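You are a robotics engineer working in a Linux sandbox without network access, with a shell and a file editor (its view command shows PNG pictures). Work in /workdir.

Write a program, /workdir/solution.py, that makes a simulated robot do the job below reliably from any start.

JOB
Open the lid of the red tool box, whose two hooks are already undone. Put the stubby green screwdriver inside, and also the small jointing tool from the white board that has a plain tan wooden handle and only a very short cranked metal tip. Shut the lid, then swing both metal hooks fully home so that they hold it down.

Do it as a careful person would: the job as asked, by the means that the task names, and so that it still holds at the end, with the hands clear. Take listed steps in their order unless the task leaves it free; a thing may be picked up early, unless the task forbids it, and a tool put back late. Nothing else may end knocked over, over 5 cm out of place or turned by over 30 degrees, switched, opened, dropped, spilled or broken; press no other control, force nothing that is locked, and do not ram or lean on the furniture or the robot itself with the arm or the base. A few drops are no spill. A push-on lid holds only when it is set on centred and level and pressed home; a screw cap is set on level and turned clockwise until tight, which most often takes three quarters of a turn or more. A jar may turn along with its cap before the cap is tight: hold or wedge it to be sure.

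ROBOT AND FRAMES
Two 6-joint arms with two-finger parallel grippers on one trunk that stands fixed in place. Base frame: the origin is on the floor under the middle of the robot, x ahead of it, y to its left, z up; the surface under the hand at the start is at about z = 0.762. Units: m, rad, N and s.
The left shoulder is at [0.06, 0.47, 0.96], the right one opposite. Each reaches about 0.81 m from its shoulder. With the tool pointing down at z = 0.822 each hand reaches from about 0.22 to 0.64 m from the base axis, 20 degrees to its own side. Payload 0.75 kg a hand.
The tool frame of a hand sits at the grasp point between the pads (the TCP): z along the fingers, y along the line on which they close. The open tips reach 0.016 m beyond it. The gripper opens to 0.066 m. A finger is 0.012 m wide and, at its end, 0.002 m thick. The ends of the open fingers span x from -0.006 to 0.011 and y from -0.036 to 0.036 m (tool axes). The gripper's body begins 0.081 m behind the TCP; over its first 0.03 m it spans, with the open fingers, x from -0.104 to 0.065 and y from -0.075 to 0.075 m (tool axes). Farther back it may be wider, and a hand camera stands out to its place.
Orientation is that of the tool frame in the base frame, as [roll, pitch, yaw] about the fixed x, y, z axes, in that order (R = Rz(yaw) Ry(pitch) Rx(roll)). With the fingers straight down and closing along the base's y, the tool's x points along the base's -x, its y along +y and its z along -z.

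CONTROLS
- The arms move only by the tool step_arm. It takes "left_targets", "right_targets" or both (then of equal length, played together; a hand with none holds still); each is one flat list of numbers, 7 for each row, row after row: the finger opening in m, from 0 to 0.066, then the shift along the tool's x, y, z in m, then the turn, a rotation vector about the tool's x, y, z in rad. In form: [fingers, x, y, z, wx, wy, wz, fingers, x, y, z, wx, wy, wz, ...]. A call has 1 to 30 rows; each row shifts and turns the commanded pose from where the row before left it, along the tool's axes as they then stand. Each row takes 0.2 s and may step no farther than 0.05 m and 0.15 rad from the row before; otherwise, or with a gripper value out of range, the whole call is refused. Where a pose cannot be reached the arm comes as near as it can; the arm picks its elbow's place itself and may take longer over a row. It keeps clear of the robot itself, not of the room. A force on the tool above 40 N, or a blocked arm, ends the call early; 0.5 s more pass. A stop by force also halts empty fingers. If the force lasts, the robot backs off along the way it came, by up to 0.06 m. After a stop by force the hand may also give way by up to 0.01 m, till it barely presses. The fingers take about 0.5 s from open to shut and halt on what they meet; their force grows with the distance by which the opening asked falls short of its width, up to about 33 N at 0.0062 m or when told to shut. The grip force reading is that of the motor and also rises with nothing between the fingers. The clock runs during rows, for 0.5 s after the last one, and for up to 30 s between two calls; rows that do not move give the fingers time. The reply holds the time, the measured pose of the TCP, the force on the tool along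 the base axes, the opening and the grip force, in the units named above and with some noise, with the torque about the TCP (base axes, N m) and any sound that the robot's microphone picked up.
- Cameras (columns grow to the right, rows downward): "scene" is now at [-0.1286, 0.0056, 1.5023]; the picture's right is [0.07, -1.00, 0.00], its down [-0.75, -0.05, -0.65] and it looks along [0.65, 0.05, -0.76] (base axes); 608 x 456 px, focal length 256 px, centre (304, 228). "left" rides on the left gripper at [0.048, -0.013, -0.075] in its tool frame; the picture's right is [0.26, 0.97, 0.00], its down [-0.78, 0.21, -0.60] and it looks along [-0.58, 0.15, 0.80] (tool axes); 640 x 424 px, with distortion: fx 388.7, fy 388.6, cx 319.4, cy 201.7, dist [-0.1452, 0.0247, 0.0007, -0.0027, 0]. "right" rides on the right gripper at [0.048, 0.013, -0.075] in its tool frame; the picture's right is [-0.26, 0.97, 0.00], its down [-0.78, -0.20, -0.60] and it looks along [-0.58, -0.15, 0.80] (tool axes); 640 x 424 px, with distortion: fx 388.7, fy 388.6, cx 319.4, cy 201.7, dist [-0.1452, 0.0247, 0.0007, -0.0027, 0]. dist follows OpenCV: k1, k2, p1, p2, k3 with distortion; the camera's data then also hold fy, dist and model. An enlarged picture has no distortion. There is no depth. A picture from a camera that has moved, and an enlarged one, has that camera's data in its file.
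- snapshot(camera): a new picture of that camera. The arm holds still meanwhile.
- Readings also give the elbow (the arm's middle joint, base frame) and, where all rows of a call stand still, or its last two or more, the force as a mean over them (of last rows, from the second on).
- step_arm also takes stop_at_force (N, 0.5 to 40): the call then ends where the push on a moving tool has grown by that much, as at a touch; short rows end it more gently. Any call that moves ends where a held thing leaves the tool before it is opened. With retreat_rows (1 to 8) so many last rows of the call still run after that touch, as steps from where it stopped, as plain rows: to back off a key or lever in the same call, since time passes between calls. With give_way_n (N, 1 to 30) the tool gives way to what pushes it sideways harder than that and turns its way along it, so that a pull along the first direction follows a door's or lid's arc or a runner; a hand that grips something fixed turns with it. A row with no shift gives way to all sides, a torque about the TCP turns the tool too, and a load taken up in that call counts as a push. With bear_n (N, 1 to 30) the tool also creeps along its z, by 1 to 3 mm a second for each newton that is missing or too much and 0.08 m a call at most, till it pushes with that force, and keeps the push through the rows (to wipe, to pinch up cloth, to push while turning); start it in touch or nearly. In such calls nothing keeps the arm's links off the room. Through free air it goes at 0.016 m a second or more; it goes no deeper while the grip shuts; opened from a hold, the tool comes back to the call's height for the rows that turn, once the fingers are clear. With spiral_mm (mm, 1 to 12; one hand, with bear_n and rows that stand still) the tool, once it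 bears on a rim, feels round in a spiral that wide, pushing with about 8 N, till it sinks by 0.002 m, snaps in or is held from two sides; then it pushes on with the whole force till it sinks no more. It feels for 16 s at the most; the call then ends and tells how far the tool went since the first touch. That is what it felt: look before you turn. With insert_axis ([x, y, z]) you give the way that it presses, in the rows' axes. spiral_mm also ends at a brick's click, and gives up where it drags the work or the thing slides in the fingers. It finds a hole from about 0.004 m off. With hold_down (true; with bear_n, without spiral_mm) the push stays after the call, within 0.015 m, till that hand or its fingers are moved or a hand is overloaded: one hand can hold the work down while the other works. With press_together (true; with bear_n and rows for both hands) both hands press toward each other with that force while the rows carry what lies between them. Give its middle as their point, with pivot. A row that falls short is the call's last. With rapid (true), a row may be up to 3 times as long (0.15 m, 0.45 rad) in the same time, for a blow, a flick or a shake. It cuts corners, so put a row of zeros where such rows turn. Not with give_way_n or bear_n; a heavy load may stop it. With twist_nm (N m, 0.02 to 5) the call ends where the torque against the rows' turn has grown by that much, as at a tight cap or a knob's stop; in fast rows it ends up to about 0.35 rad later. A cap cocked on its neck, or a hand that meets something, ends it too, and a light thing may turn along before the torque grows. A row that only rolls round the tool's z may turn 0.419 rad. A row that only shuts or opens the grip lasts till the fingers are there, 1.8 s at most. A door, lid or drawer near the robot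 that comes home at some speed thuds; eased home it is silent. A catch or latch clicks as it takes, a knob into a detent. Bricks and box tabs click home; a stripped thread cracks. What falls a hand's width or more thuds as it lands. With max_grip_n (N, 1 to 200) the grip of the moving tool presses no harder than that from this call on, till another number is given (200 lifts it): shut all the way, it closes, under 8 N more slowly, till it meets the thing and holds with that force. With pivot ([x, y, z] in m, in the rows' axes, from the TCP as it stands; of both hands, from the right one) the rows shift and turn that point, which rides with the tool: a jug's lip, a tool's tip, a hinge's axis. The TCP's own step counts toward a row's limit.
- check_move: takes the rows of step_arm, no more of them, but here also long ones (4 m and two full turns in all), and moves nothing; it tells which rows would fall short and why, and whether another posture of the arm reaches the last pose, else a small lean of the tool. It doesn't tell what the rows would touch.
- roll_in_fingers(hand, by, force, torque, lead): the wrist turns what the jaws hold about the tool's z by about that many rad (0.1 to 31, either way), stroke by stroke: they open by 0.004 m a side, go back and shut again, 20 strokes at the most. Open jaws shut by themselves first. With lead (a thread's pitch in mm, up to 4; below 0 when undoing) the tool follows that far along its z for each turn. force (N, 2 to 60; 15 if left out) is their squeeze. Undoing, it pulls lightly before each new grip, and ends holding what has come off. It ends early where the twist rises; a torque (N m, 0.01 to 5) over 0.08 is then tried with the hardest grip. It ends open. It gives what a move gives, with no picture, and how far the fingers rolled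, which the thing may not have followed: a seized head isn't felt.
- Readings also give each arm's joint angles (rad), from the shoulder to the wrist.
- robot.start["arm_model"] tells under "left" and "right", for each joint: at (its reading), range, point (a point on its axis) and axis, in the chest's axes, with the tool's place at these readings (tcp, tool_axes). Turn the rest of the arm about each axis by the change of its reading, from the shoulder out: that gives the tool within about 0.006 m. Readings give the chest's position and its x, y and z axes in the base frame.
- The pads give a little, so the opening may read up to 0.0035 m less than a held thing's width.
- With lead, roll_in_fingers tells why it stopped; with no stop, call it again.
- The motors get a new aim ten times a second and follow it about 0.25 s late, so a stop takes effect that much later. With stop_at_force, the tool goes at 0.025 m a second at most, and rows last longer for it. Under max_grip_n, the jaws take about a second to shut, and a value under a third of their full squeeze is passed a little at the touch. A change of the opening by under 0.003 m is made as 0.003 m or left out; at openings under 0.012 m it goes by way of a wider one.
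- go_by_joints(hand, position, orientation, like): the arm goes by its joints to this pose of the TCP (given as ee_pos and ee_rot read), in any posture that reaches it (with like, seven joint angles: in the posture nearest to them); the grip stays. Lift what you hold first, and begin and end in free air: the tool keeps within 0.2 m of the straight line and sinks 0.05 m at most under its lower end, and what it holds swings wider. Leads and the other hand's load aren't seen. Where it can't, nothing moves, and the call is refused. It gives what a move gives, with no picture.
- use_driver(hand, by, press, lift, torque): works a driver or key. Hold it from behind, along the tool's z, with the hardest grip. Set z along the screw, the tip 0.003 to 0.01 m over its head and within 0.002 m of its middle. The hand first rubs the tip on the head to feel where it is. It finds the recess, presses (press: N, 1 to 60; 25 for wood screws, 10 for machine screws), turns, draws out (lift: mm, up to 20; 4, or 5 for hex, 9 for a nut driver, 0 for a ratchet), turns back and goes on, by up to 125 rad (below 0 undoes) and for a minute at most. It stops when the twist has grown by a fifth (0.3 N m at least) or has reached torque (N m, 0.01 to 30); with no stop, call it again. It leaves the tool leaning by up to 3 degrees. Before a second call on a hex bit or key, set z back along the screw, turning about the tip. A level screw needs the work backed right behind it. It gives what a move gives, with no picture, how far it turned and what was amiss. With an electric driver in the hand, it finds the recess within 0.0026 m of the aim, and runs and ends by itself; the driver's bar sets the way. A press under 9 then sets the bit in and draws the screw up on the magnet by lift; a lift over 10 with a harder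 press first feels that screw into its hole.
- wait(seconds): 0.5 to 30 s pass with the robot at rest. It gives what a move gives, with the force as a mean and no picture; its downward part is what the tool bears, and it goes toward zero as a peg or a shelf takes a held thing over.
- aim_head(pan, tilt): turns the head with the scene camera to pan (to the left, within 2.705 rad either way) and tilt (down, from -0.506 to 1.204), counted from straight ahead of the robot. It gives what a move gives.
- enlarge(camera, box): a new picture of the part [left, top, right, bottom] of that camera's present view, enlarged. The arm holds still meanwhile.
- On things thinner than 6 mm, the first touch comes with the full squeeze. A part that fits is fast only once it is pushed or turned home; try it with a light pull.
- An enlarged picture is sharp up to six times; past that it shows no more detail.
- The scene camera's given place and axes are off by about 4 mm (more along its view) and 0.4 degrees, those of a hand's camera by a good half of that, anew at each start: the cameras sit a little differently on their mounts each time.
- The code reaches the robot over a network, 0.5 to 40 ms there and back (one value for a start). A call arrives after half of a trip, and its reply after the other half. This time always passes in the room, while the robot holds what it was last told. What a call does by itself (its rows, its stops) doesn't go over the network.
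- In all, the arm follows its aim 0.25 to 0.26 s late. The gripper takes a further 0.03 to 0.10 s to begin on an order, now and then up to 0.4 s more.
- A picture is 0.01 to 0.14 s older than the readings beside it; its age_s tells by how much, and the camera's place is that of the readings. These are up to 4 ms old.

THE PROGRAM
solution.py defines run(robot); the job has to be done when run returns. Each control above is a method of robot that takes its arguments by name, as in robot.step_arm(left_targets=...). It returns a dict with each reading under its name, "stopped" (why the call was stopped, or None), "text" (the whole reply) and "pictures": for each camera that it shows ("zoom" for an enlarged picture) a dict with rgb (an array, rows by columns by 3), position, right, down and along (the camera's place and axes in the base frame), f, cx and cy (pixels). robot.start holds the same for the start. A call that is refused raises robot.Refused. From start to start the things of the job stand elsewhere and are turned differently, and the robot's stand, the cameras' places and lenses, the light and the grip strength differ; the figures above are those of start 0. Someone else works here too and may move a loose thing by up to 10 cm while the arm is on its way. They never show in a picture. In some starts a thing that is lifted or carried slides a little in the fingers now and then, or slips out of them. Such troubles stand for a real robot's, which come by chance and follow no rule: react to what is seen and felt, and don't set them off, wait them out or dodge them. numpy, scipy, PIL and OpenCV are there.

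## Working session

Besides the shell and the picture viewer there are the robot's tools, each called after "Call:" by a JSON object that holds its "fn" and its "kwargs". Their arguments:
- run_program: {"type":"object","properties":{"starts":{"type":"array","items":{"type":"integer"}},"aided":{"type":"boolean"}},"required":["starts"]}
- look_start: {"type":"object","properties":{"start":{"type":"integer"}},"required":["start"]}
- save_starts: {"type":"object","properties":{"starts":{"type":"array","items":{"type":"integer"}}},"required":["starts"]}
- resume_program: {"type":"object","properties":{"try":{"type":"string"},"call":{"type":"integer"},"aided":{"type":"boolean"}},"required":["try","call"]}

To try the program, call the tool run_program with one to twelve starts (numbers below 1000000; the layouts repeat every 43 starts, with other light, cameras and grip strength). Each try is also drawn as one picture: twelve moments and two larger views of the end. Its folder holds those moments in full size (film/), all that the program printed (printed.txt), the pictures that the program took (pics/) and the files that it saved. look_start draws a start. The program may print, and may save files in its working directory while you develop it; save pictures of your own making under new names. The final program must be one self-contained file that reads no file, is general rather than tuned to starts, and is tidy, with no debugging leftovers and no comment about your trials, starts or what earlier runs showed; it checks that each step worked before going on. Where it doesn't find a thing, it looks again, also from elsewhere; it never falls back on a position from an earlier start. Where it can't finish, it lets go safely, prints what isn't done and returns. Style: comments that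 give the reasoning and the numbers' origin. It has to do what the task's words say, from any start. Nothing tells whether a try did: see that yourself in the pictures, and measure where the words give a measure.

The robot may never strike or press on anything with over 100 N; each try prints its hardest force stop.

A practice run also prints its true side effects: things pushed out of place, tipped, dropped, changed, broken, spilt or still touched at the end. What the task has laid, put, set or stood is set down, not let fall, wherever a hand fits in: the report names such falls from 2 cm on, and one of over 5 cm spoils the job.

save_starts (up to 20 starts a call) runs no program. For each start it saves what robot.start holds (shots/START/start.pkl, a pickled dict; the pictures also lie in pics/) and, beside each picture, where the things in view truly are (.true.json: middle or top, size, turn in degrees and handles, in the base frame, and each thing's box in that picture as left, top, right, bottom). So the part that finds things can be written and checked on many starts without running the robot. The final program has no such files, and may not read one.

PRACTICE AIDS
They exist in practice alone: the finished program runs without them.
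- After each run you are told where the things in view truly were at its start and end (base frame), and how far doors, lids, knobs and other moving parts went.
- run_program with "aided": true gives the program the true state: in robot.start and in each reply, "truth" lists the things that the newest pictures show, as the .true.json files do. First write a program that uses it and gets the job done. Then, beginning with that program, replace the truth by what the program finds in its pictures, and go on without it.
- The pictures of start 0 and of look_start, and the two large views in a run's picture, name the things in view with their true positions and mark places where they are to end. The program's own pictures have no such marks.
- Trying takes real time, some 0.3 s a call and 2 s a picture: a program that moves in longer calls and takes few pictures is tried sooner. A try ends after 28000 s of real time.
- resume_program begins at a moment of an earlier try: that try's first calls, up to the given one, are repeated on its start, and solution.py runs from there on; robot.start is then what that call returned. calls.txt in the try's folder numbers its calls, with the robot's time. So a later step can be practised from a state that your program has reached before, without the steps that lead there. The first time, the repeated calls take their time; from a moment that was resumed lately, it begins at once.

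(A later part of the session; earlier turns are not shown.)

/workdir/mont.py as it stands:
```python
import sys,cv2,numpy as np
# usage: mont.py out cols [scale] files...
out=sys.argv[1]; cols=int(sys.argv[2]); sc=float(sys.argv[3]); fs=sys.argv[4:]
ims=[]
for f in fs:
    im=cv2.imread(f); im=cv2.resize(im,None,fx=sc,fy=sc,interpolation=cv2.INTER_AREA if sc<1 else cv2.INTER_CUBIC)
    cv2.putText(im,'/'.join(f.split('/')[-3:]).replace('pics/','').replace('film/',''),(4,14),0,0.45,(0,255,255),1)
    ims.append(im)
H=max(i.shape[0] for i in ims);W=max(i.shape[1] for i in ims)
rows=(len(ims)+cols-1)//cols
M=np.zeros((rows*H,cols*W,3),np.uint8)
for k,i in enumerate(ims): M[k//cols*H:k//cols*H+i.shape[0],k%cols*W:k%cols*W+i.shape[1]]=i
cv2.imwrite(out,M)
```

View /workdir/view/a.png

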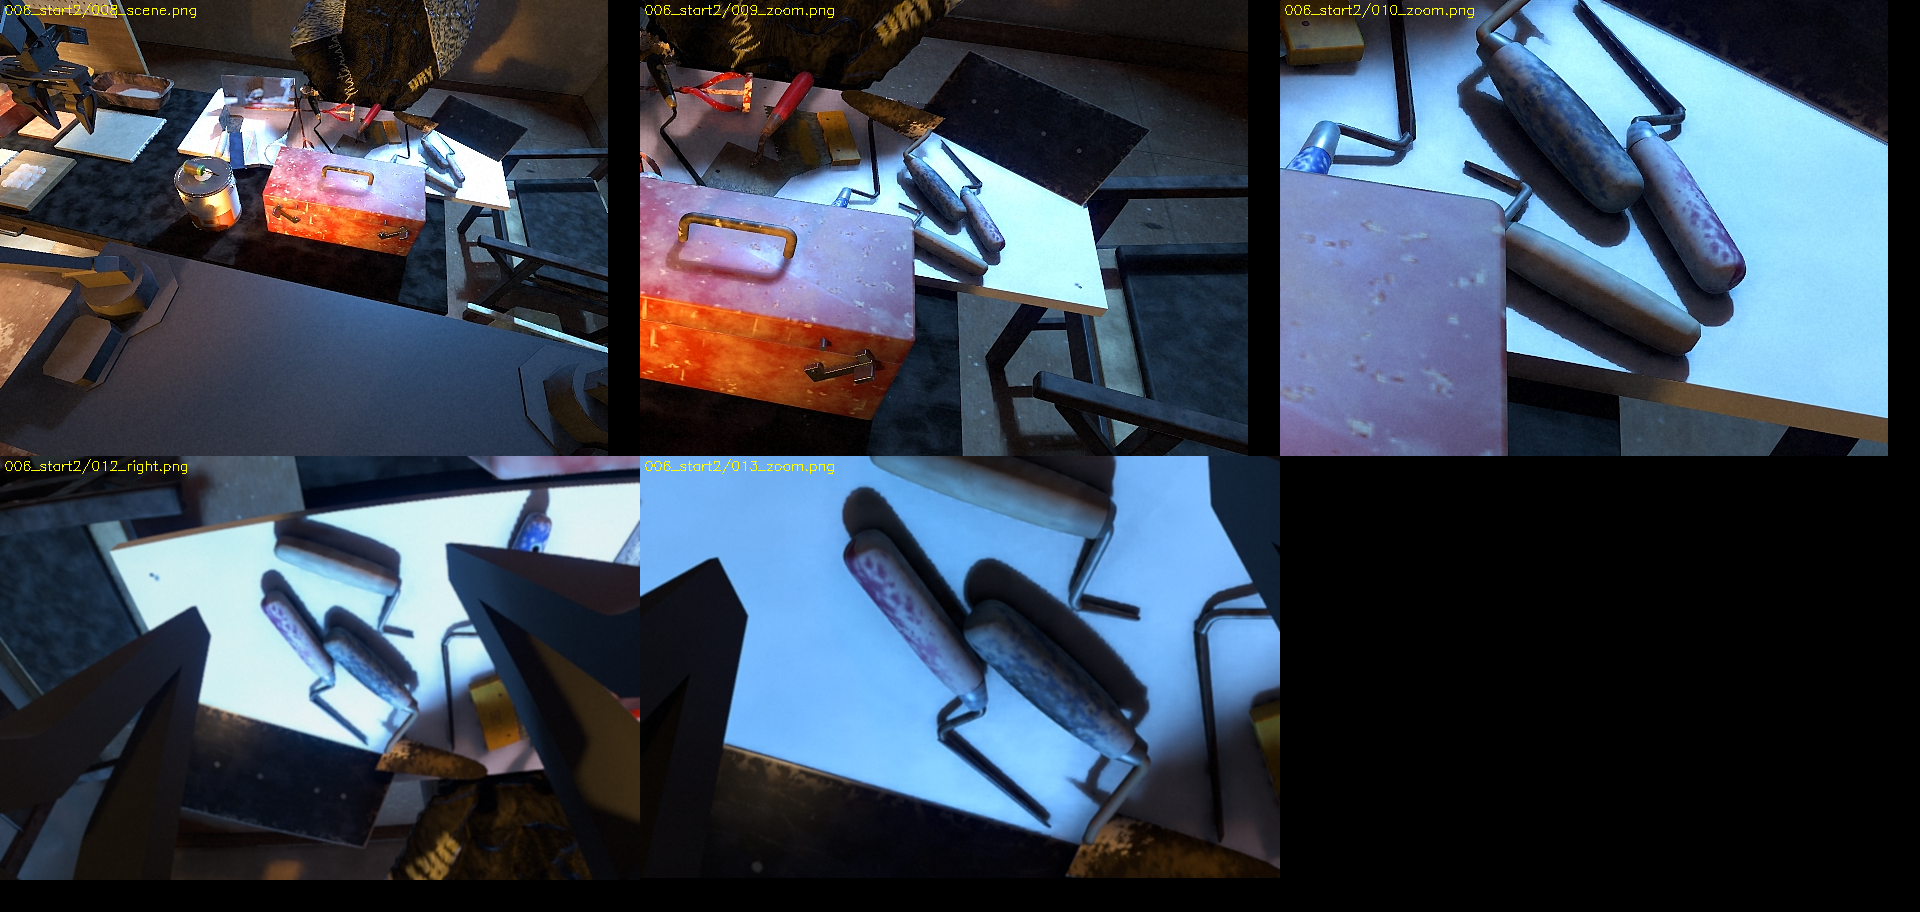

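```bash
mkdir -p /workdir/dev; cd /workdir/dev; cat > base.py <<'E'
import numpy as np, cv2, pickle, time
from scipy.spatial.transform import Rotation as Rot
np.set_printoptions(precision=4,suppress=True,linewidth=160)
UP=np.array([0,0,1.])
def unit(v):
    v=np.asarray(v,float); return v/np.linalg.norm(v)
def rot(w): return Rot.from_rotvec(w).as_matrix()
def rotvec(R): return Rot.from_matrix(R).as_rotvec()
def frame(z,y):
    z=unit(z); y=unit(y-z*(np.asarray(y)@z)); return np.column_stack([np.cross(y,z),y,z])
D=np.diag([-1.,1,-1])
class Kin:
    def __init__(s,m,chest):
        J=[0,1,3,4,5,6]
        s.at=np.array(m['at'])[J]; s.rng=np.array(m['range'])[J]; s.pt=np.array(m['point'])[J]+chest
        s.ax=np.array([unit(m['axis'][j]) for j in J]); s.tcp=np.array(m['tcp'])+chest; s.R=Rot.from_matrix(np.array(m['tool_axes']).T).as_matrix()
    def fk(s,q):
        R=np.eye(3);t=np.zeros(3);P=[];A=[]
        for i in range(6):
            P.append(R@s.pt[i]+t);A.append(R@s.ax[i])
            r=rot(s.ax[i]*(q[i]-s.at[i])); t=t+R@(s.pt[i]-r@s.pt[i]); R=R@r
        return R@s.tcp+t,R@s.R,np.array(P),np.array(A)
class Arm:
    def __init__(s,robot,h,log):
        s.robot=robot;s.h=h;s.r=robot.start;s.p,s.R=s.meas();s.g=s.r[h+'_grip_width'];s.g=min(s.g,0.066);s.log=log
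    def meas(s): return np.array(s.r[s.h+'_ee_pos']),Rot.from_euler('xyz',s.r[s.h+'_ee_rot']).as_matrix()
    def path(s,poses,g=None,step=0.035,turn=0.12,**kw):
        if g is not None:s.g=g
        rows=[];p,R=s.p,s.R
        for p1,R1 in poses:
            w=rotvec(R.T@R1);n=max(1,int(np.ceil(max(np.linalg.norm(p1-p)/step,np.linalg.norm(w)/turn))))
            d=(p1-p)/n
            for i in range(n):
                rows.append([s.g,*(R.T@d),*(w/n)]);R=R@rot(w/n)
            p=np.array(p1)
        for i in range(0,len(rows),30):
            s.r=s.robot.step_arm(**{s.h+'_targets':[float(x) for r in rows[i:i+30] for x in r]},**kw)
            if s.r['stopped']:
                print('STOP',s.h,s.r['stopped']); s.p,s.R=s.meas(); return False
        s.p,s.R=p,R
        return True
    def go(s,p,R=None,**kw): return s.path([(np.array(p,float),s.R if R is None else R)],**kw)
    def grip(s,g,**kw):
        s.g=g; s.r=s.robot.step_arm(**{s.h+'_targets':[g,0,0,0,0,0,0]},**kw)
    def show(s,tag=''):
        p,R=s.meas(); h=s.h
        print(tag,h,'p',p,'err',(p-s.p)*1000,'rerr',np.degrees(rotvec(R@s.R.T)).round(1),'F',s.r[h+'_force'],'w',s.r[h+'_grip_width'],'q',s.r[h+'_joint angles'],[ (k,v) for k,v in s.r.items() if 'sound' in k or 'hear' in k])
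    def snap(s,tag,cam=None):
        r=s.robot.snapshot(camera=cam or s.h)
        s.log.append(dict(tag=tag,cam=cam or s.h,hand=s.h,pic=r['pictures'][cam or s.h],read={k:v for k,v in s.r.items() if k not in('pictures',)},truth=r.get('truth')))
        return r
def truth(r): return {t['name']:t for t in r['truth']}
def boxframe(T):
    l=T['tool box lid'];c=np.array(T['tool box']['centre']);f=np.array(c)-l['pivot'];f[2]=0;f=unit(f);return c,f,np.cross(UP,f)
def zoom_at(robot,p,X,h,cam='scene'):
    d=np.array(X)-p['position']; z=d@p['along']
    u,v=p['cx']+p['f']*(d@p['right'])/z, p['cy']+p['f']*(d@p['down'])/z
    H,W=p['rgb'].shape[:2];w=h*W/H
    u=np.clip(u,w,W-w);v=np.clip(v,h,H-h)
    return robot.enlarge(camera=cam,box=[int(u-w),int(v-h),int(u+w),int(v+h)])
E
cat > e1.py <<'E'
def run(robot):
    log=[];T=truth(robot.start);c,f,u=boxframe(T)
    L=Arm(robot,'left',log);Rr=Arm(robot,'right',log)
    Rr.go([0.25,-0.55,1.15],D);L.go([0.25,0.55,1.15],D)
    H=np.array(T['tool box lid']['handles'][0]);piv=np.array(T['tool box lid']['pivot'])
    A=Rr; side=-u*np.sign(u[1])
    ax=np.cross(f,UP)
    z0=-(unit(UP*np.cos(0.35)+f*np.sin(0.35))*np.cos(0.4)+side*np.sin(0.4))
    R0=frame(z0,np.cross(ax,z0))
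    if R0[:,0]@side<0: R0=R0@np.diag([-1,-1,1])
    G=H+side*0.015
    A.go(G-z0*0.12+UP*0.05,R0);A.show('above');A.snap('above')
    A.go(G-z0*0.06,R0);A.show('near');A.snap('near')
    A.go(G,R0,step=0.015);A.show('at');A.snap('at');p=A.snap('at','scene')['pictures']['scene'];zoom_at(robot,p,G,60)
    A.grip(0.0);A.show('grip');A.snap('grip')
    for k in range(4):
        ps=[]
        for th in np.radians(np.arange(k*10+2,k*10+11,2)):
            ps.append((piv+rot(ax*th)@(G-piv),rot(ax*th*0.6)@R0))
        A.path(ps);A.show('lift');r=A.snap('lift');print(truth(r).get('tool box lid'))
    p=A.snap('at','scene')['pictures']['scene'];zoom_at(robot,p,G,100)
    A.grip(0.066);r=robot.wait(seconds=2);print(r['text']);r=A.snap('rel','scene');print(truth(r).get('tool box lid'))
    A.go(A.p-A.R[:,2]*0.1);r=robot.wait(seconds=2);r=A.snap('rel','scene');print(truth(r).get('tool box lid'))
    pickle.dump(log,open('log.pkl','wb'))
E
cat base.py e1.py > ../solution.py
```

```text
(no output)
```

Call:
{"fn": "run_program", "kwargs": {"starts": [8], "aided": true}}

```text
start 8: the program ran to its end; ended at 26 s after 28 calls; force stops 0; side effects: none; picture: runs/007_start8/film.png
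truly, at the start (base frame, m): tool box lid middle [0.377, -0.083, 0.915], turned to -0.0 degrees (shut 0.0, open 105.0); stubby screwdriver middle [0.38, 0.31, 0.939], turned -90.0 degrees; tool box middle [0.377, -0.083, 0.822], turned -92.0 degrees; short jointer middle [0.674, -0.333, 0.792], turned 67.0 degrees; right tool box hook middle [0.268, -0.222, 0.869], turned to 50.3 degrees (shut 0.0, open 80.0); left tool box hook middle [0.277, 0.063, 0.869], turned to 50.3 degrees (shut 0.0, open 80.0); lid middle [0.38, 0.31, 0.921], turned -90.0 degrees; emulsion tin middle [0.38, 0.31, 0.84], turned -90.0 degrees
truly, at the end (base frame, m): tool box lid middle [0.379, -0.081, 0.915], turned to -0.0 degrees (shut 0.0, open 105.0); stubby screwdriver middle [0.38, 0.31, 0.939], turned -90.0 degrees; tool box middle [0.379, -0.081, 0.822], turned -92.0 degrees; short jointer middle [0.674, -0.333, 0.792], turned 67.0 degrees; right tool box hook middle [0.271, -0.221, 0.869], turned to 50.5 degrees (shut 0.0, open 80.0); left tool box hook middle [0.279, 0.064, 0.869], turned to 50.5 degrees (shut 0.0, open 80.0); tan rag middle [0.563, -0.114, 0.765], its own corners [[0.588, -0.022, 0.769], [0.509, -0.144, 0.763], [0.59, -0.202, 0.767], [0.51, -0.082, 0.763]], 62% lying open; lid middle [0.38, 0.31, 0.921], turned -90.0 degrees; flat jointer middle [0.772, -0.194, 0.793], turned 6.0 degrees; bucket trowel middle [0.772, -0.054, 0.816], turned 161.0 degrees; emulsion tin middle [0.38, 0.31, 0.84], turned -90.0 degrees
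truly, parts that move: tool box lid turns from 0 (shut) to 105 (open) degrees: -0 at the start, -0 to 38.5 on the way, -0 at the end; right tool box hook turns from 0 (shut) to 80 (open) degrees: 50.3 at the start, 50.3 to 50.5 on the way, 50.5 at the end; left tool box hook turns from 0 (shut) to 80 (open) degrees: 50.3 at the start, 50.3 to 50.5 on the way, 50.5 at the end
1.0, 0.0], 'pivot': [0.475, -0.085, 0.882], 'now': 6.1, 'shut_open': [0.0, 105.0]}
lift right p [ 0.4027 -0.1008  0.98  ] err [-4.9835 -1.8439 -4.7291] rerr [-0.9  0.8  0.3] F [-16.2, -14.1, -8.7] w 0.009 q [0.749, 0.284, 0.0, 1.515, 0.223, 0.997, -0.913] []
{'name': 'tool box lid', 'centre': [0.392, -0.082, 0.942], 'handles': [[0.405, -0.082, 0.982]], 'moves': 'turns', 'axis': [0.03, 1.0, 0.0], 'pivot': [0.476, -0.085, 0.882], 'now': 17.0, 'shut_open': [0.0, 105.0]}
lift right p [ 0.4225 -0.1015  0.9905] err [-4.0142 -1.9615 -4.1091] rerr [-0.9  0.7  0.3] F [-18.7, -14.5, -7.8] w 0.0089 q [0.691, 0.372, 0.0, 1.34, 0.293, 1.169, -0.939] []
{'name': 'tool box lid', 'centre': [0.405, -0.082, 0.957], 'handles': [[0.424, -0.083, 0.993]], 'moves': 'turns', 'axis': [0.03, 1.0, 0.0], 'pivot': [0.476, -0.085, 0.882], 'now': 27.6, 'shut_open': [0.0, 105.0]}
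lift right p [ 0.4443 -0.1016  0.9973] err [-2.4735 -1.4349 -3.7675] rerr [-0.9  0.4  0.3] F [-20.4, -14.0, -9.1] w 0.0088 q [0.637, 0.489, 0.0, 1.133, 0.353, 1.347, -0.942] []
{'name': 'tool box lid', 'centre': [0.42, -0.082, 0.969], 'handles': [[0.446, -0.083, 1.001]], 'moves': 'turns', 'axis': [0.03, 1.0, 0.0], 'pivot': [0.476, -0.084, 0.882], 'now': 38.5, 'shut_open': [0.0, 105.0]}
clock: 22.8
left_ee_pos: [0.2468, 0.5524, 1.1497]
left_ee_rot: [-3.124, 0.005, -3.138]
left_force: [-2.7, -1.4, -2.7]
left_mean force: [-3.04, -2.06, -3.29]
left_torque: [0.14, -0.13, 0.06]
left_grip_width: 0.066
left_grasp_force: 0.1
left_joint angles: [-0.435, -0.461, 0.0, 1.712, 0.019, 1.894, -0.426]
left_elbow: [-0.0128, 0.4361, 1.2553]
right_ee_pos: [0.4434, -0.099, 0.9992]
right_ee_rot: [3.051, 0.394, -1.629]
right_force: [-12.5, -7.9, -2.6]
right_mean force: [-13.35, -8.32, -3.56]
right_torque: [0.01, -0.2, 0.01]
right_grip_width: 0.066
right_grasp_force: 0.0
right_joint angles: [0.637, 0.492, 0.0, 1.122, 0.368, 1.354, -0.944]
right_elbow: [0.2159, -0.3539, 1.1958]
chest position: [-0.0001, -0.0001, 0.9598]
chest axes: [[1.0, 0.0, 0.0001], [0.0, 1.0, 0.0], [-0.0001, 0.0, 1.0]]
head pan, tilt: [0.175, 0.911]
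{'name': 'tool box lid', 'centre': [0.4, -0.082, 0.951], 'handles': [[0.416, -0.082, 0.989]], 'moves': 'turns', 'axis': [0.03, 1.0, 0.0], 'pivot': [0.476, -0.084, 0.882], 'now': 23.2, 'shut_open': [0.0, 105.0]}
{'name': 'tool box lid', 'centre': [0.379, -0.081, 0.915], 'handles': [[0.379, -0.081, 0.956]], 'moves': 'turns', 'axis': [0.03, 1.0, 0.0], 'pivot': [0.476, -0.084, 0.882], 'now': -0.0, 'shut_open': [0.0, 105.0]}
```

```bash
cd /workdir; head -c 1500 runs/007_start8/printed.txt; ls runs/007_start8 runs/007_start8/pics | grep -v json | tr '\n' ' '; python3 mont.py view/a.png 3 1 $(ls runs/007_start8/pics/*.png | sed -n '4,6p;8,9p;13p;15,16p')
```

```text
above right p [ 0.3336 -0.1492  1.1112] err [-3.6103 -5.6709  1.3737] rerr [-0.4  0.4 -0.7] F [-7.9, -9.3, -5.9] w 0.066 q [0.869, -0.117, 0.0, 1.621, -0.012, 1.124, -0.73] []
near right p [ 0.3557 -0.122   1.0154] err [-1.1733 -1.239   7.4868] rerr [ 0.5 -0.2 -0.2] F [-0.4, 0.5, 5.9] w 0.066 q [0.869, 0.014, 0.0, 1.798, -0.007, 0.796, -0.737] []
at right p [ 0.3739 -0.1011  0.9572] err [-2.6363 -3.1072  1.2   ] rerr [-0.2  0.3 -0.2] F [-7.4, -10.5, 0.1] w 0.066 q [0.867, 0.166, 0.0, 1.799, -0.009, 0.656, -0.737] []
grip right p [ 0.3742 -0.1003  0.9568] err [-2.3363 -2.3072  0.8   ] rerr [-0.4  0.1 -0.1] F [-5.0, -6.1, 3.7] w 0.0092 q [0.871, 0.168, 0.0, 1.798, -0.017, 0.656, -0.73] []
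lift right p [ 0.3845 -0.1003  0.9661] err [-6.3538 -1.8644 -5.6277] rerr [-0.9  0.9  0.3] F [-16.4, -13.8, -7.3] w 0.0092 q [0.812, 0.218, 0.0, 1.67, 0.127, 0.824, -0.848] []
{'name': 'tool box lid', 'centre': [0.382, -0.082, 0.925], 'handles': [[0.387, -0.082, 0.966]], 'moves': 'turns', 'axis': [0.03, 1.0, 0.0], 'pivot': [0.475, -0.085, 0.882], 'now': 6.1, 'shut_open': [0.0, 105.0]}
lift right p [ 0.4027 -0.1008  0.98  ] err [-4.9835 -1.8439 -4.7291] rerr [-0.9  0.8  0.3] F [-16.2, -14.1, -8.7] w 0.009 q [0.749, 0.284, 0.0, 1.515, 0.223, 0.997, -0.913] []
{'name': 'tool box lid', 'centre': [0.392, -0.082, 0.942], 'handles': [[0.405, -0.082, 0.982]], 'moves': 'turns', 'axis': [0.03, 1.0, 0.0], 'pivot': [0.476, -0.085, 0.882], 'now': 17.0, 'shut_open': [0.0, 105.0]}
lift right p [ 0.4225 -0.10runs/007_start8: calls.txt film film.png log.pkl pics printed.txt solution.py  runs/007_start8/pics: 000_left.png 000_right.png 000_scene.png 005_right.png 007_right.png 010_right.png 011_scene.png 012_zoom.png 014_right.png 016_right.png 018_right.png 021_right.png 023_right.png 024_scene.png 025_zoom.png 028_scene.png 031_scene.png 
```

View /workdir/view/a.png

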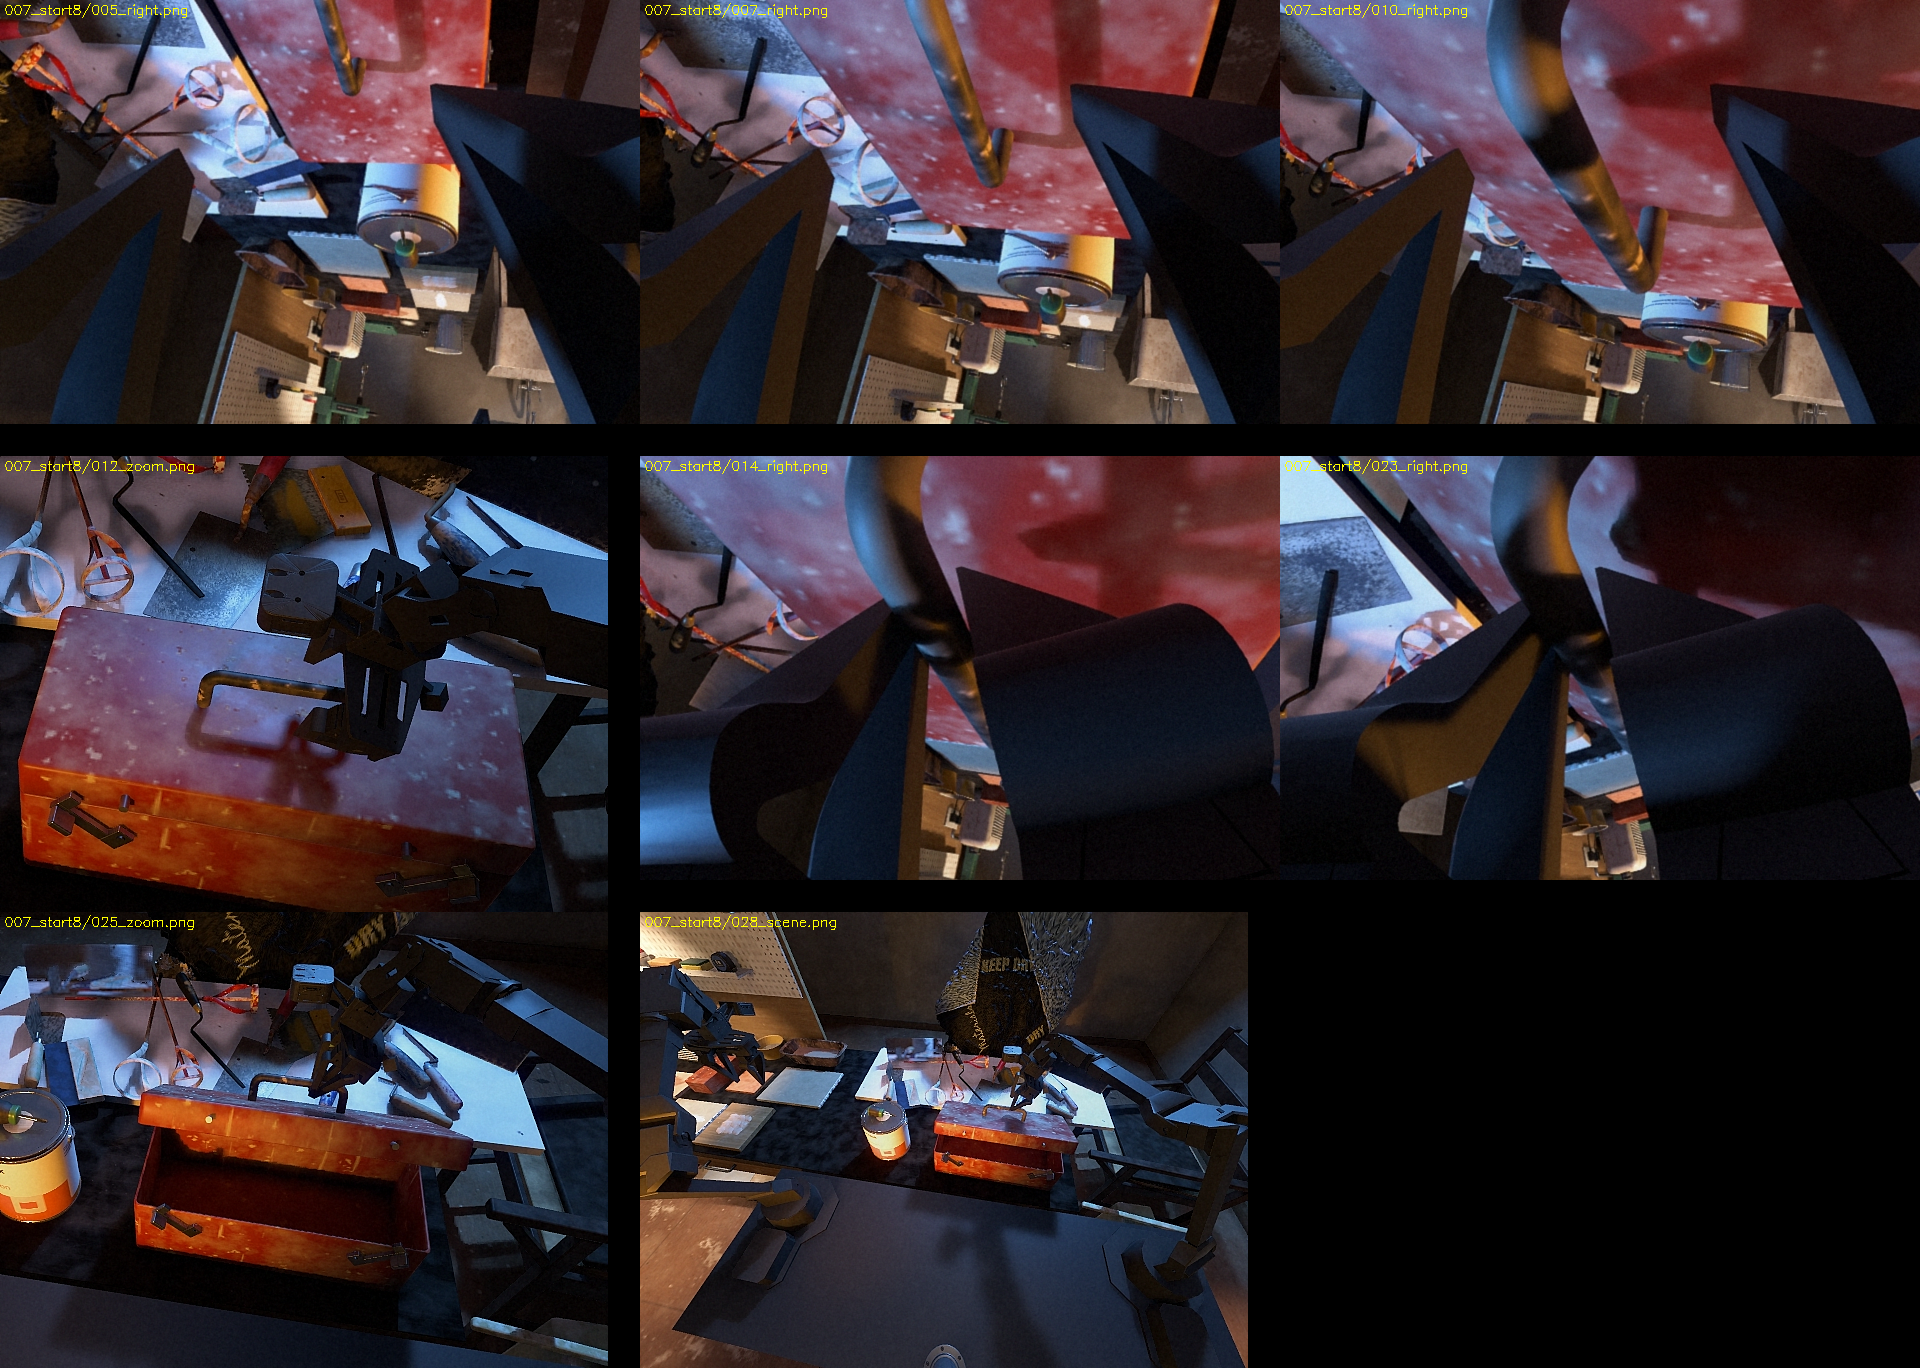

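```bash
cd /workdir/dev; cat > util.py <<'E'
import json,pickle,cv2,numpy as np
from base import *
def loadpic(path):
    p=json.load(open(path.replace('.png','.json')))
    for k in('position','right','down','along','dist'):
        if k in p:p[k]=np.array(p[k],float)
    p['rgb']=cv2.imread(path)[...,::-1].copy();return p
def start_truth(s):
    th={}
    for c in ['scene','left','right']:
        for t in json.load(open(f'/workdir/shots/{s%43}/pics/000_{c}.true.json'))['things']: th[t['name']]=t
    return th
def true_box(s):
    T=start_truth(s);c=np.array(T['tool box']['centre']);yaw=np.radians(T['tool box']['yaw'])
    l=T['tool box lid'];f1=np.array([np.sin(yaw),-np.cos(yaw),0]);f2=c-l['pivot'];f2[2]=0;f2=unit(f2);a=np.array(l['axis']);f3=unit(np.cross(UP,a))
    f=unit(f1+f3+0.7*f2);assert f1@f2>0.99 and f1@f3>0.99,(f1,f2,f3)
    return np.array([c[0],c[1],0.762]),np.column_stack([f,np.cross(UP,f),UP])
def project(p,X,C=None,R=None):
    C=p['position'] if C is None else C
    R=np.column_stack([p['right'],p['down'],p['along']]) if R is None else R
    d=(np.asarray(X)-C)@R;x=d[...,0]/d[...,2];y=d[...,1]/d[...,2]
    if 'dist' in p:
        k1,k2,p1,p2,_=p['dist'];r=x*x+y*y;k=1+k1*r+k2*r*r
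        x,y=x*k+2*p1*x*y+p2*(r+2*x*x),y*k+p1*(r+2*y*y)+2*p2*x*y
    return np.stack([p['cx']+p['f']*x,p['cy']+p.get('fy',p['f'])*y],-1)
def rectify(p,o,a,b,la,lb,res,C=None,R=None):
    A,B=np.meshgrid(np.arange(la[0],la[1],res),np.arange(lb[0],lb[1],res))
    uv=project(p,o+A[...,None]*a+B[...,None]*b,C,R).astype(np.float32)-0.5
    return cv2.remap(p['rgb'],uv[...,0],uv[...,1],cv2.INTER_CUBIC)
E
python3 - <<'E'
from util import *
c,B=true_box(2)
ims=[]
for n in ('002','003'):
    p=loadpic(f'../runs/005_start2/pics/{n}_zoom.png')
    la=(-0.22,-0.06) if n=='002' else (0.06,0.22)
    im=rectify(p,c+B[:,0]*0.095,B[:,1],-UP,la,(-0.18,0.01),0.0002)
    im=im[...,::-1].copy()
    for k in range(0,19): 
        y=int((0.18-k*0.01)/0.0002);cv2.line(im,(0,y),(12,y),(255,255,255),1);cv2.putText(im,str(k*10),(14,y+4),0,0.4,(255,255,255))
    for k in range(17):
        x=k*50;cv2.line(im,(x,0),(x,12),(255,255,255),1);cv2.putText(im,str(round(la[0]*1000+k*10)),(x-12,26),0,0.4,(255,255,255))
    ims.append(im)
cv2.imwrite('../view/a.png',np.hstack(ims))
E
```

```text
(no output)
```

View /workdir/view/a.png

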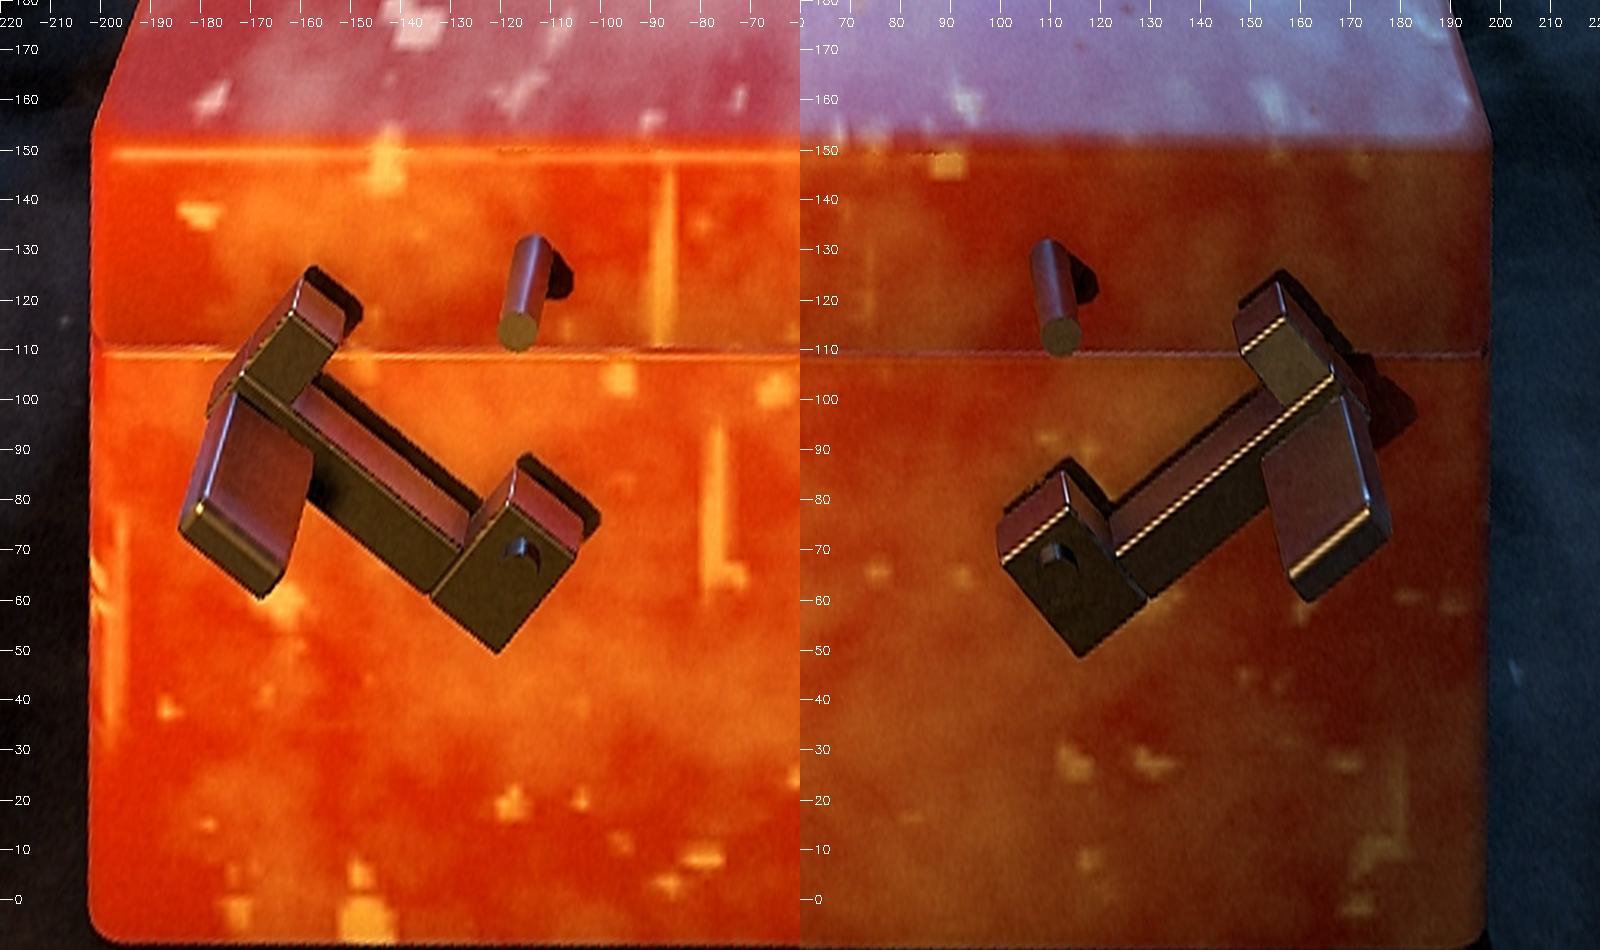

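```bash
cd /workdir/dev; cat >> util.py <<'E'
def box_edges(h=0.162):
    E=[]
    for z in(0,h):
        for s in(-1,1):
            E.append(([s*.095,-.2,z],[s*.095,.2,z]));E.append(([-.095,s*.2,z],[.095,s*.2,z]))
    for a in(-1,1):
        for b in(-1,1):E.append(([a*.095,b*.2,0],[a*.095,b*.2,h]))
    E+=[([0,-.055,.194],[0,.055,.194]),([0,-.055,h],[0,-.055,.194]),([0,.055,h],[0,.055,.194])]
    return np.array(E)
def draw(im,p,segs,col=(0,255,0),C=None,R=None):
    C_=p['position'] if C is None else C;R_=np.column_stack([p['right'],p['down'],p['along']]) if R is None else R
    for a,b in segs:
        X=np.linspace(a,b,60);d=(X-C_)@R_;ok=(d[:,2]>0.02)&(np.hypot(d[:,0],d[:,1])<1.4*d[:,2])
        uv=project(p,X,C,R)[ok]
        if len(uv)>1:cv2.polylines(im,[((uv-0.5)*16).astype(np.int32)],False,col,1,cv2.LINE_AA,4)
def montage(ims,cols,out='/workdir/view/a.png',sc=1):
    H=max(i.shape[0] for i in ims);W=max(i.shape[1] for i in ims);rows=(len(ims)+cols-1)//cols
    M=np.zeros((rows*H,cols*W,3),np.uint8)
    for k,i in enumerate(ims): M[k//cols*H:k//cols*H+i.shape[0],k%cols*W:k%cols*W+i.shape[1]]=i
    if sc!=1:M=cv2.resize(M,None,fx=sc,fy=sc,interpolation=cv2.INTER_AREA)
    cv2.imwrite(out,M[...,::-1])
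def label(im,t):
    cv2.putText(im,str(t),(5,18),0,0.55,(0,0,0),3);cv2.putText(im,str(t),(5,18),0,0.55,(255,255,0),1);return im
E
python3 - <<'E'
from util import *
ims=[]
for s in (3,5,7,8,9,12):
    d=pickle.load(open(f'../shots/{s}/start.pkl','rb'));c,B=true_box(s)
    for cam in('left','right'):
        p=d['pictures'][cam];im=p['rgb'].copy();draw(im,p,box_edges()@B.T+c);ims.append(label(im,f'{s} {cam}'))
montage(ims,4,sc=0.75)
E
```

```text
(no output)
```

View /workdir/view/a.png

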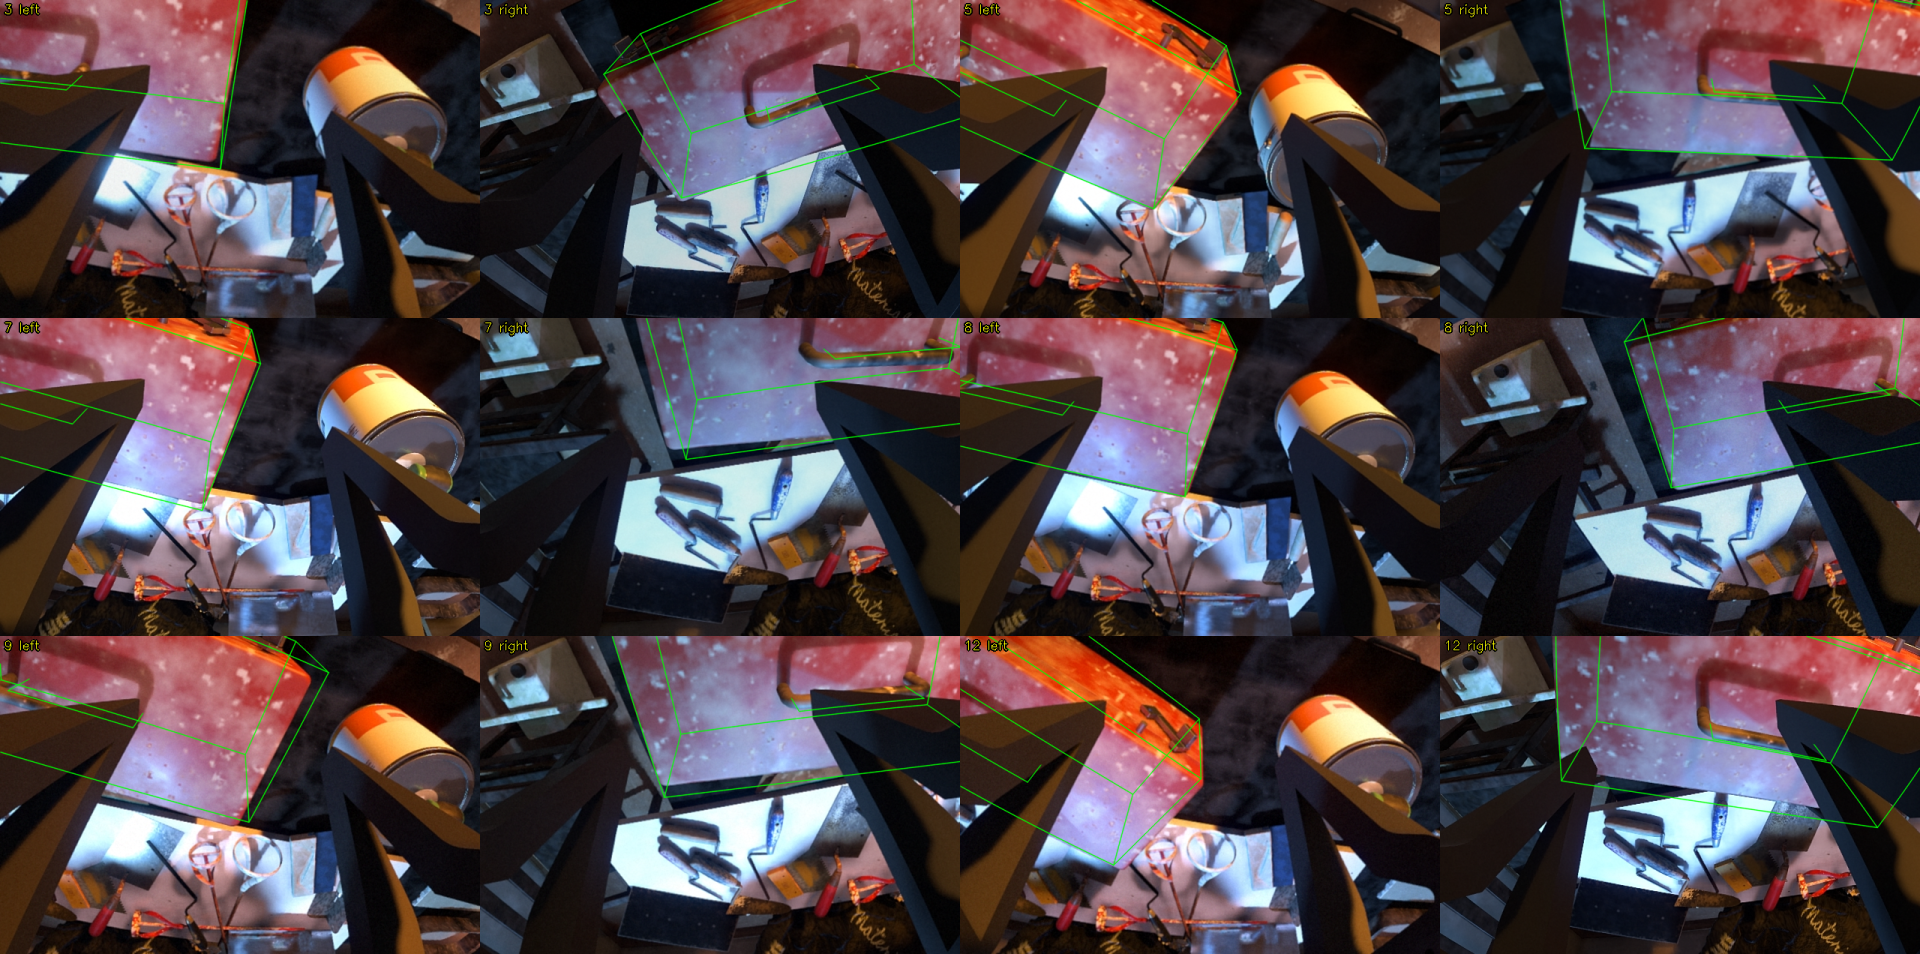

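```bash
cd /workdir/dev; cat >> base.py <<'E'
LA,LB,LC,OFF=0.3058,0.3,0.2,0.1959
def ik(h,p,R):
    m=1 if h=='right' else -1;S=np.array([0.06,-0.47*m,0.96]);W=p-LC*R[:,2];v=W-S;d=np.linalg.norm(v)
    psi=np.arctan2(v[1],v[0]);r=np.hypot(v[0],v[1])
    if d>LA+LB:return None,d
    a=np.arctan2(r,v[2])-np.arccos((LA*LA+d*d-LB*LB)/(2*LA*d));g=np.pi-np.arccos((LA*LA+LB*LB-d*d)/(2*LA*LB))
    F=rot(UP*psi)@rot([0,a+g,0]);M=F.T@R
    q5=np.arctan2(M[1,2],M[0,2]);q6=np.arccos(np.clip(M[2,2],-1,1));q7=np.arctan2(M[2,1],-M[2,0])
    return np.array([m*psi,a-OFF,g+OFF,m*q5,q6,m*q7]),d
E
python3 - <<'E'
from util import *
log=pickle.load(open('../runs/007_start8/log.pkl','rb'))
d=pickle.load(open('../shots/8/start.pkl','rb'))
for h in('left','right'):
    K=Kin(d['arm_model'][h],np.array(d['chest position']))
    for e in log[:3]+log[-3:-2]:
        r=e['read'];q=np.array(r[h+'_joint angles'])[[0,1,3,4,5,6]];p=np.array(r[h+'_ee_pos']);R=Rot.from_euler('xyz',r[h+'_ee_rot']).as_matrix()
        P,RR,_,_=K.fk(q);print(h,(P-p)*1000,np.degrees(rotvec(RR@R.T)),q,ik(h,p,R)[0]-q)
e=log[0];r=e['read'];p=np.array(r['right_ee_pos']);R=Rot.from_euler('xyz',r['right_ee_rot']).as_matrix();c=e['pic']
for e in log[:3]:
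    r=e['read'];p=np.array(r['right_ee_pos']);R=Rot.from_euler('xyz',r['right_ee_rot']).as_matrix();c=e['pic']
    print(R.T@(c['position']-p),R.T@c['right'],R.T@c['down'],R.T@c['along'])
for s in range(4):
    d=pickle.load(open(f'../shots/{s}/start.pkl','rb'))
    for h in('left','right'):
        c=d['pictures'][h];p=np.array(d[h+'_ee_pos']);R=Rot.from_euler('xyz',d[h+'_ee_rot']).as_matrix()
        print(s,h,R.T@(c['position']-p),R.T@c['right'],R.T@c['down'],R.T@c['along'])
E
```

```text
left [ 0.222  -0.19   -0.2689] [-0.0387 -0.0775  0.0212] [-0.433 -0.463  1.717  0.019  1.892 -0.424] [-0.0001  0.     -0.0012 -0.0008  0.0014  0.0002]
left [ 0.122  -0.29   -0.4689] [-0.0391  0.0371  0.0212] [-0.433 -0.463  1.717  0.019  1.892 -0.424] [-0.0011 -0.0005 -0.0016  0.0001  0.0004 -0.0006]
left [ 0.1182 -0.2454 -0.3846] [-0.0151 -0.015   0.0212] [-0.433 -0.463  1.716  0.019  1.892 -0.424] [-0.0009 -0.     -0.0016  0.0001  0.001  -0.0004]
left [-0.5277  0.1385  0.4536] [ 0.0344 -0.1207  0.0191] [-0.435 -0.463  1.712  0.019  1.894 -0.426] [ 0.0021  0.0017  0.0001  0.0001 -0.0005  0.0027]
right [ 0.2215 -0.2303 -0.4564] [-0.036  -0.0025  0.0774] [ 0.869 -0.117  1.621 -0.012  1.124 -0.73 ] [ 0.0008 -0.0008 -0.0005 -0.0001  0.0002  0.0029]
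right [-0.1322  0.0982 -0.1207] [-0.0351 -0.0152  0.0688] [ 0.869  0.014  1.798 -0.007  0.796 -0.737] [-0.0007 -0.0009  0.0008  0.0013 -0.0009  0.0006]
right [ 0.5509 -0.1148  0.1108] [ 0.0303 -0.1138  0.0486] [ 0.867  0.166  1.799 -0.009  0.656 -0.737] [ 0.0007 -0.0006  0.0007  0.0015  0.0009  0.0015]
right [ 0.1219 -0.2024 -0.8075] [-0.0441  0.0512 -0.0539] [ 0.637  0.489  1.133  0.353  1.347 -0.942] [-0.     -0.0011 -0.0007  0.0009  0.0004 -0.0001]
[ 0.0479  0.0122 -0.0748] [-0.2551  0.967  -0.0006] [-0.7757 -0.205  -0.5969] [-0.5773 -0.1517  0.8023]
[ 0.0478  0.0124 -0.0753] [-0.2545  0.9671 -0.0004] [-0.7771 -0.2045 -0.5952] [-0.5757 -0.1512  0.8035]
[ 0.0481  0.0126 -0.0749] [-0.2551  0.9669 -0.0003] [-0.7764 -0.205  -0.596 ] [-0.5762 -0.1518  0.8031]
0 left [ 0.0464 -0.0123 -0.0762] [0.2572 0.9663 0.0008] [-0.7751  0.2069 -0.5971] [-0.5772  0.1529  0.8021]
0 right [ 0.0475  0.0128 -0.0753] [-0.2541  0.9671  0.0002] [-0.7753 -0.2035 -0.598 ] [-0.5784 -0.1521  0.8016]
1 left [ 0.0481 -0.0112 -0.0762] [ 0.2539  0.9672 -0.0003] [-0.7753  0.2033 -0.598 ] [-0.5784  0.152   0.8015]
1 right [ 0.0477  0.0127 -0.0747] [-0.2573  0.9664 -0.0017] [-0.7755 -0.2075 -0.5963] [-0.5766 -0.1521  0.8026]
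2 left [ 0.0467 -0.0139 -0.0762] [ 0.2558  0.9667 -0.0008] [-0.7754  0.2047 -0.5974] [-0.5774  0.1535  0.802 ]
2 right [ 0.0475  0.0125 -0.0751] [-0.2552  0.9669 -0.0006] [-0.7751 -0.205  -0.5977] [-0.578  -0.152   0.8017]
3 left [ 0.0473 -0.0142 -0.0765] [ 0.2571  0.9664 -0.001 ] [-0.7753  0.2057 -0.5971] [-0.5768  0.1542  0.8021]
3 right [ 0.0476  0.0121 -0.075 ] [-0.256   0.9667 -0.0011] [-0.7752 -0.206  -0.5972] [-0.5776 -0.1521  0.8021]
```

```bash
cd /workdir/dev; cat >> base.py <<'E'
def fk(h,q):
    m=1 if h=='right' else -1;S=np.array([0.06,-0.47*m,0.96])
    A=rot(UP*m*q[0])@rot([0,q[1]+OFF,0]);E=S+LA*A[:,2];F=A@rot([0,q[2]-OFF,0]);W=E+LB*F[:,2]
    R=F@rot(UP*m*q[3])@rot([0,q[4],0])@rot(UP*m*q[5]);return W+LC*R[:,2],R
def okq(q,d): return q is not None and d<0.575 and q[1]<1.15 and abs(q[3])<2.2 and 0.35<q[4]<2.05 and abs(q[5])<2.8
def jgo(A,p,R,**kw):
    q0=ik(A.h,A.p,A.R)[0];q1=ik(A.h,p,R)[0];n=int(np.abs(q1-q0).max()/0.07)+1
    return A.path([fk(A.h,q0+(q1-q0)*t) for t in np.linspace(0,1,n+1)[1:-1]]+[(p,R)],step=0.045,turn=0.14,**kw)
def camtool(h):
    m=1 if h=='right' else -1
    return np.array([0.0477,0.0126*m,-0.0752]),np.array([[-0.2555*m,0.9668,0],[-0.7755,-0.205*m,-0.597],[-0.5775,-0.1525*m,0.802]]).T
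E
cat > e2.py <<'E'
def run(robot):
    log=[];T=truth(robot.start);c,f,u=boxframe(T);rng=np.random.default_rng(int(abs(c[0]*1e4+c[1]*1e5)))
    L=Arm(robot,'left',log);Rr=Arm(robot,'right',log)
    park={'left':np.array([0.25,0.55,1.15]),'right':np.array([0.25,-0.55,1.15])}
    for A in(Rr,L):jgo(A,park[A.h],D)
    p=L.snap('park','scene')['pictures']['scene'];r=zoom_at(robot,p,c+UP*0.03,95);log.append(dict(tag='zoom',cam='zoom',pic=r['pictures']['zoom']))
    for A in(Rr,L):
        n=0;cp,cR=camtool(A.h)
        while n<7:
            z=unit([rng.normal(0.2,0.5),rng.normal(0,0.5),-1]);a=rng.uniform(0,2*np.pi);R=frame(z,[np.cos(a),np.sin(a),0])
            ray=R@cR@unit([0,-0.22,1])
            if ray[2]>-0.6:continue
            X=c+UP*0.08+u*rng.uniform(-0.15,0.15);P=X-ray*rng.uniform(0.3,0.42)-R@cp
            if P[2]<1.06 or abs(P[1])>0.45 or not okq(*ik(A.h,P,R)):continue
            jgo(A,P,R);A.r=robot.wait(seconds=0.5);A.show();A.snap('view');n+=1
        jgo(A,park[A.h],D)
    if abs(c[0]-0.377)<0.002:
      for z,y in (([0,-1,-0.2],[1,0,0.3]),([0,-1,-0.2],[-0.3,0,1])):
        R=frame(z,np.array(y,float));P=np.array([0.08,-0.06,1.15]);print(ik('left',P,R))
        jgo(L,P,R)
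        for g in(0.066,0.0):
            L.grip(g);p=L.snap('g','scene')['pictures']['scene'];r=zoom_at(robot,p,P-R[:,2]*0.09,110);log.append(dict(tag='gz',cam='zoom',pic=r['pictures']['zoom'],read={k:v for k,v in L.r.items() if k!='pictures'}))
    pickle.dump(log,open('log.pkl','wb'))
E
cat base.py e2.py > ../solution.py
```

```text
(no output)
```

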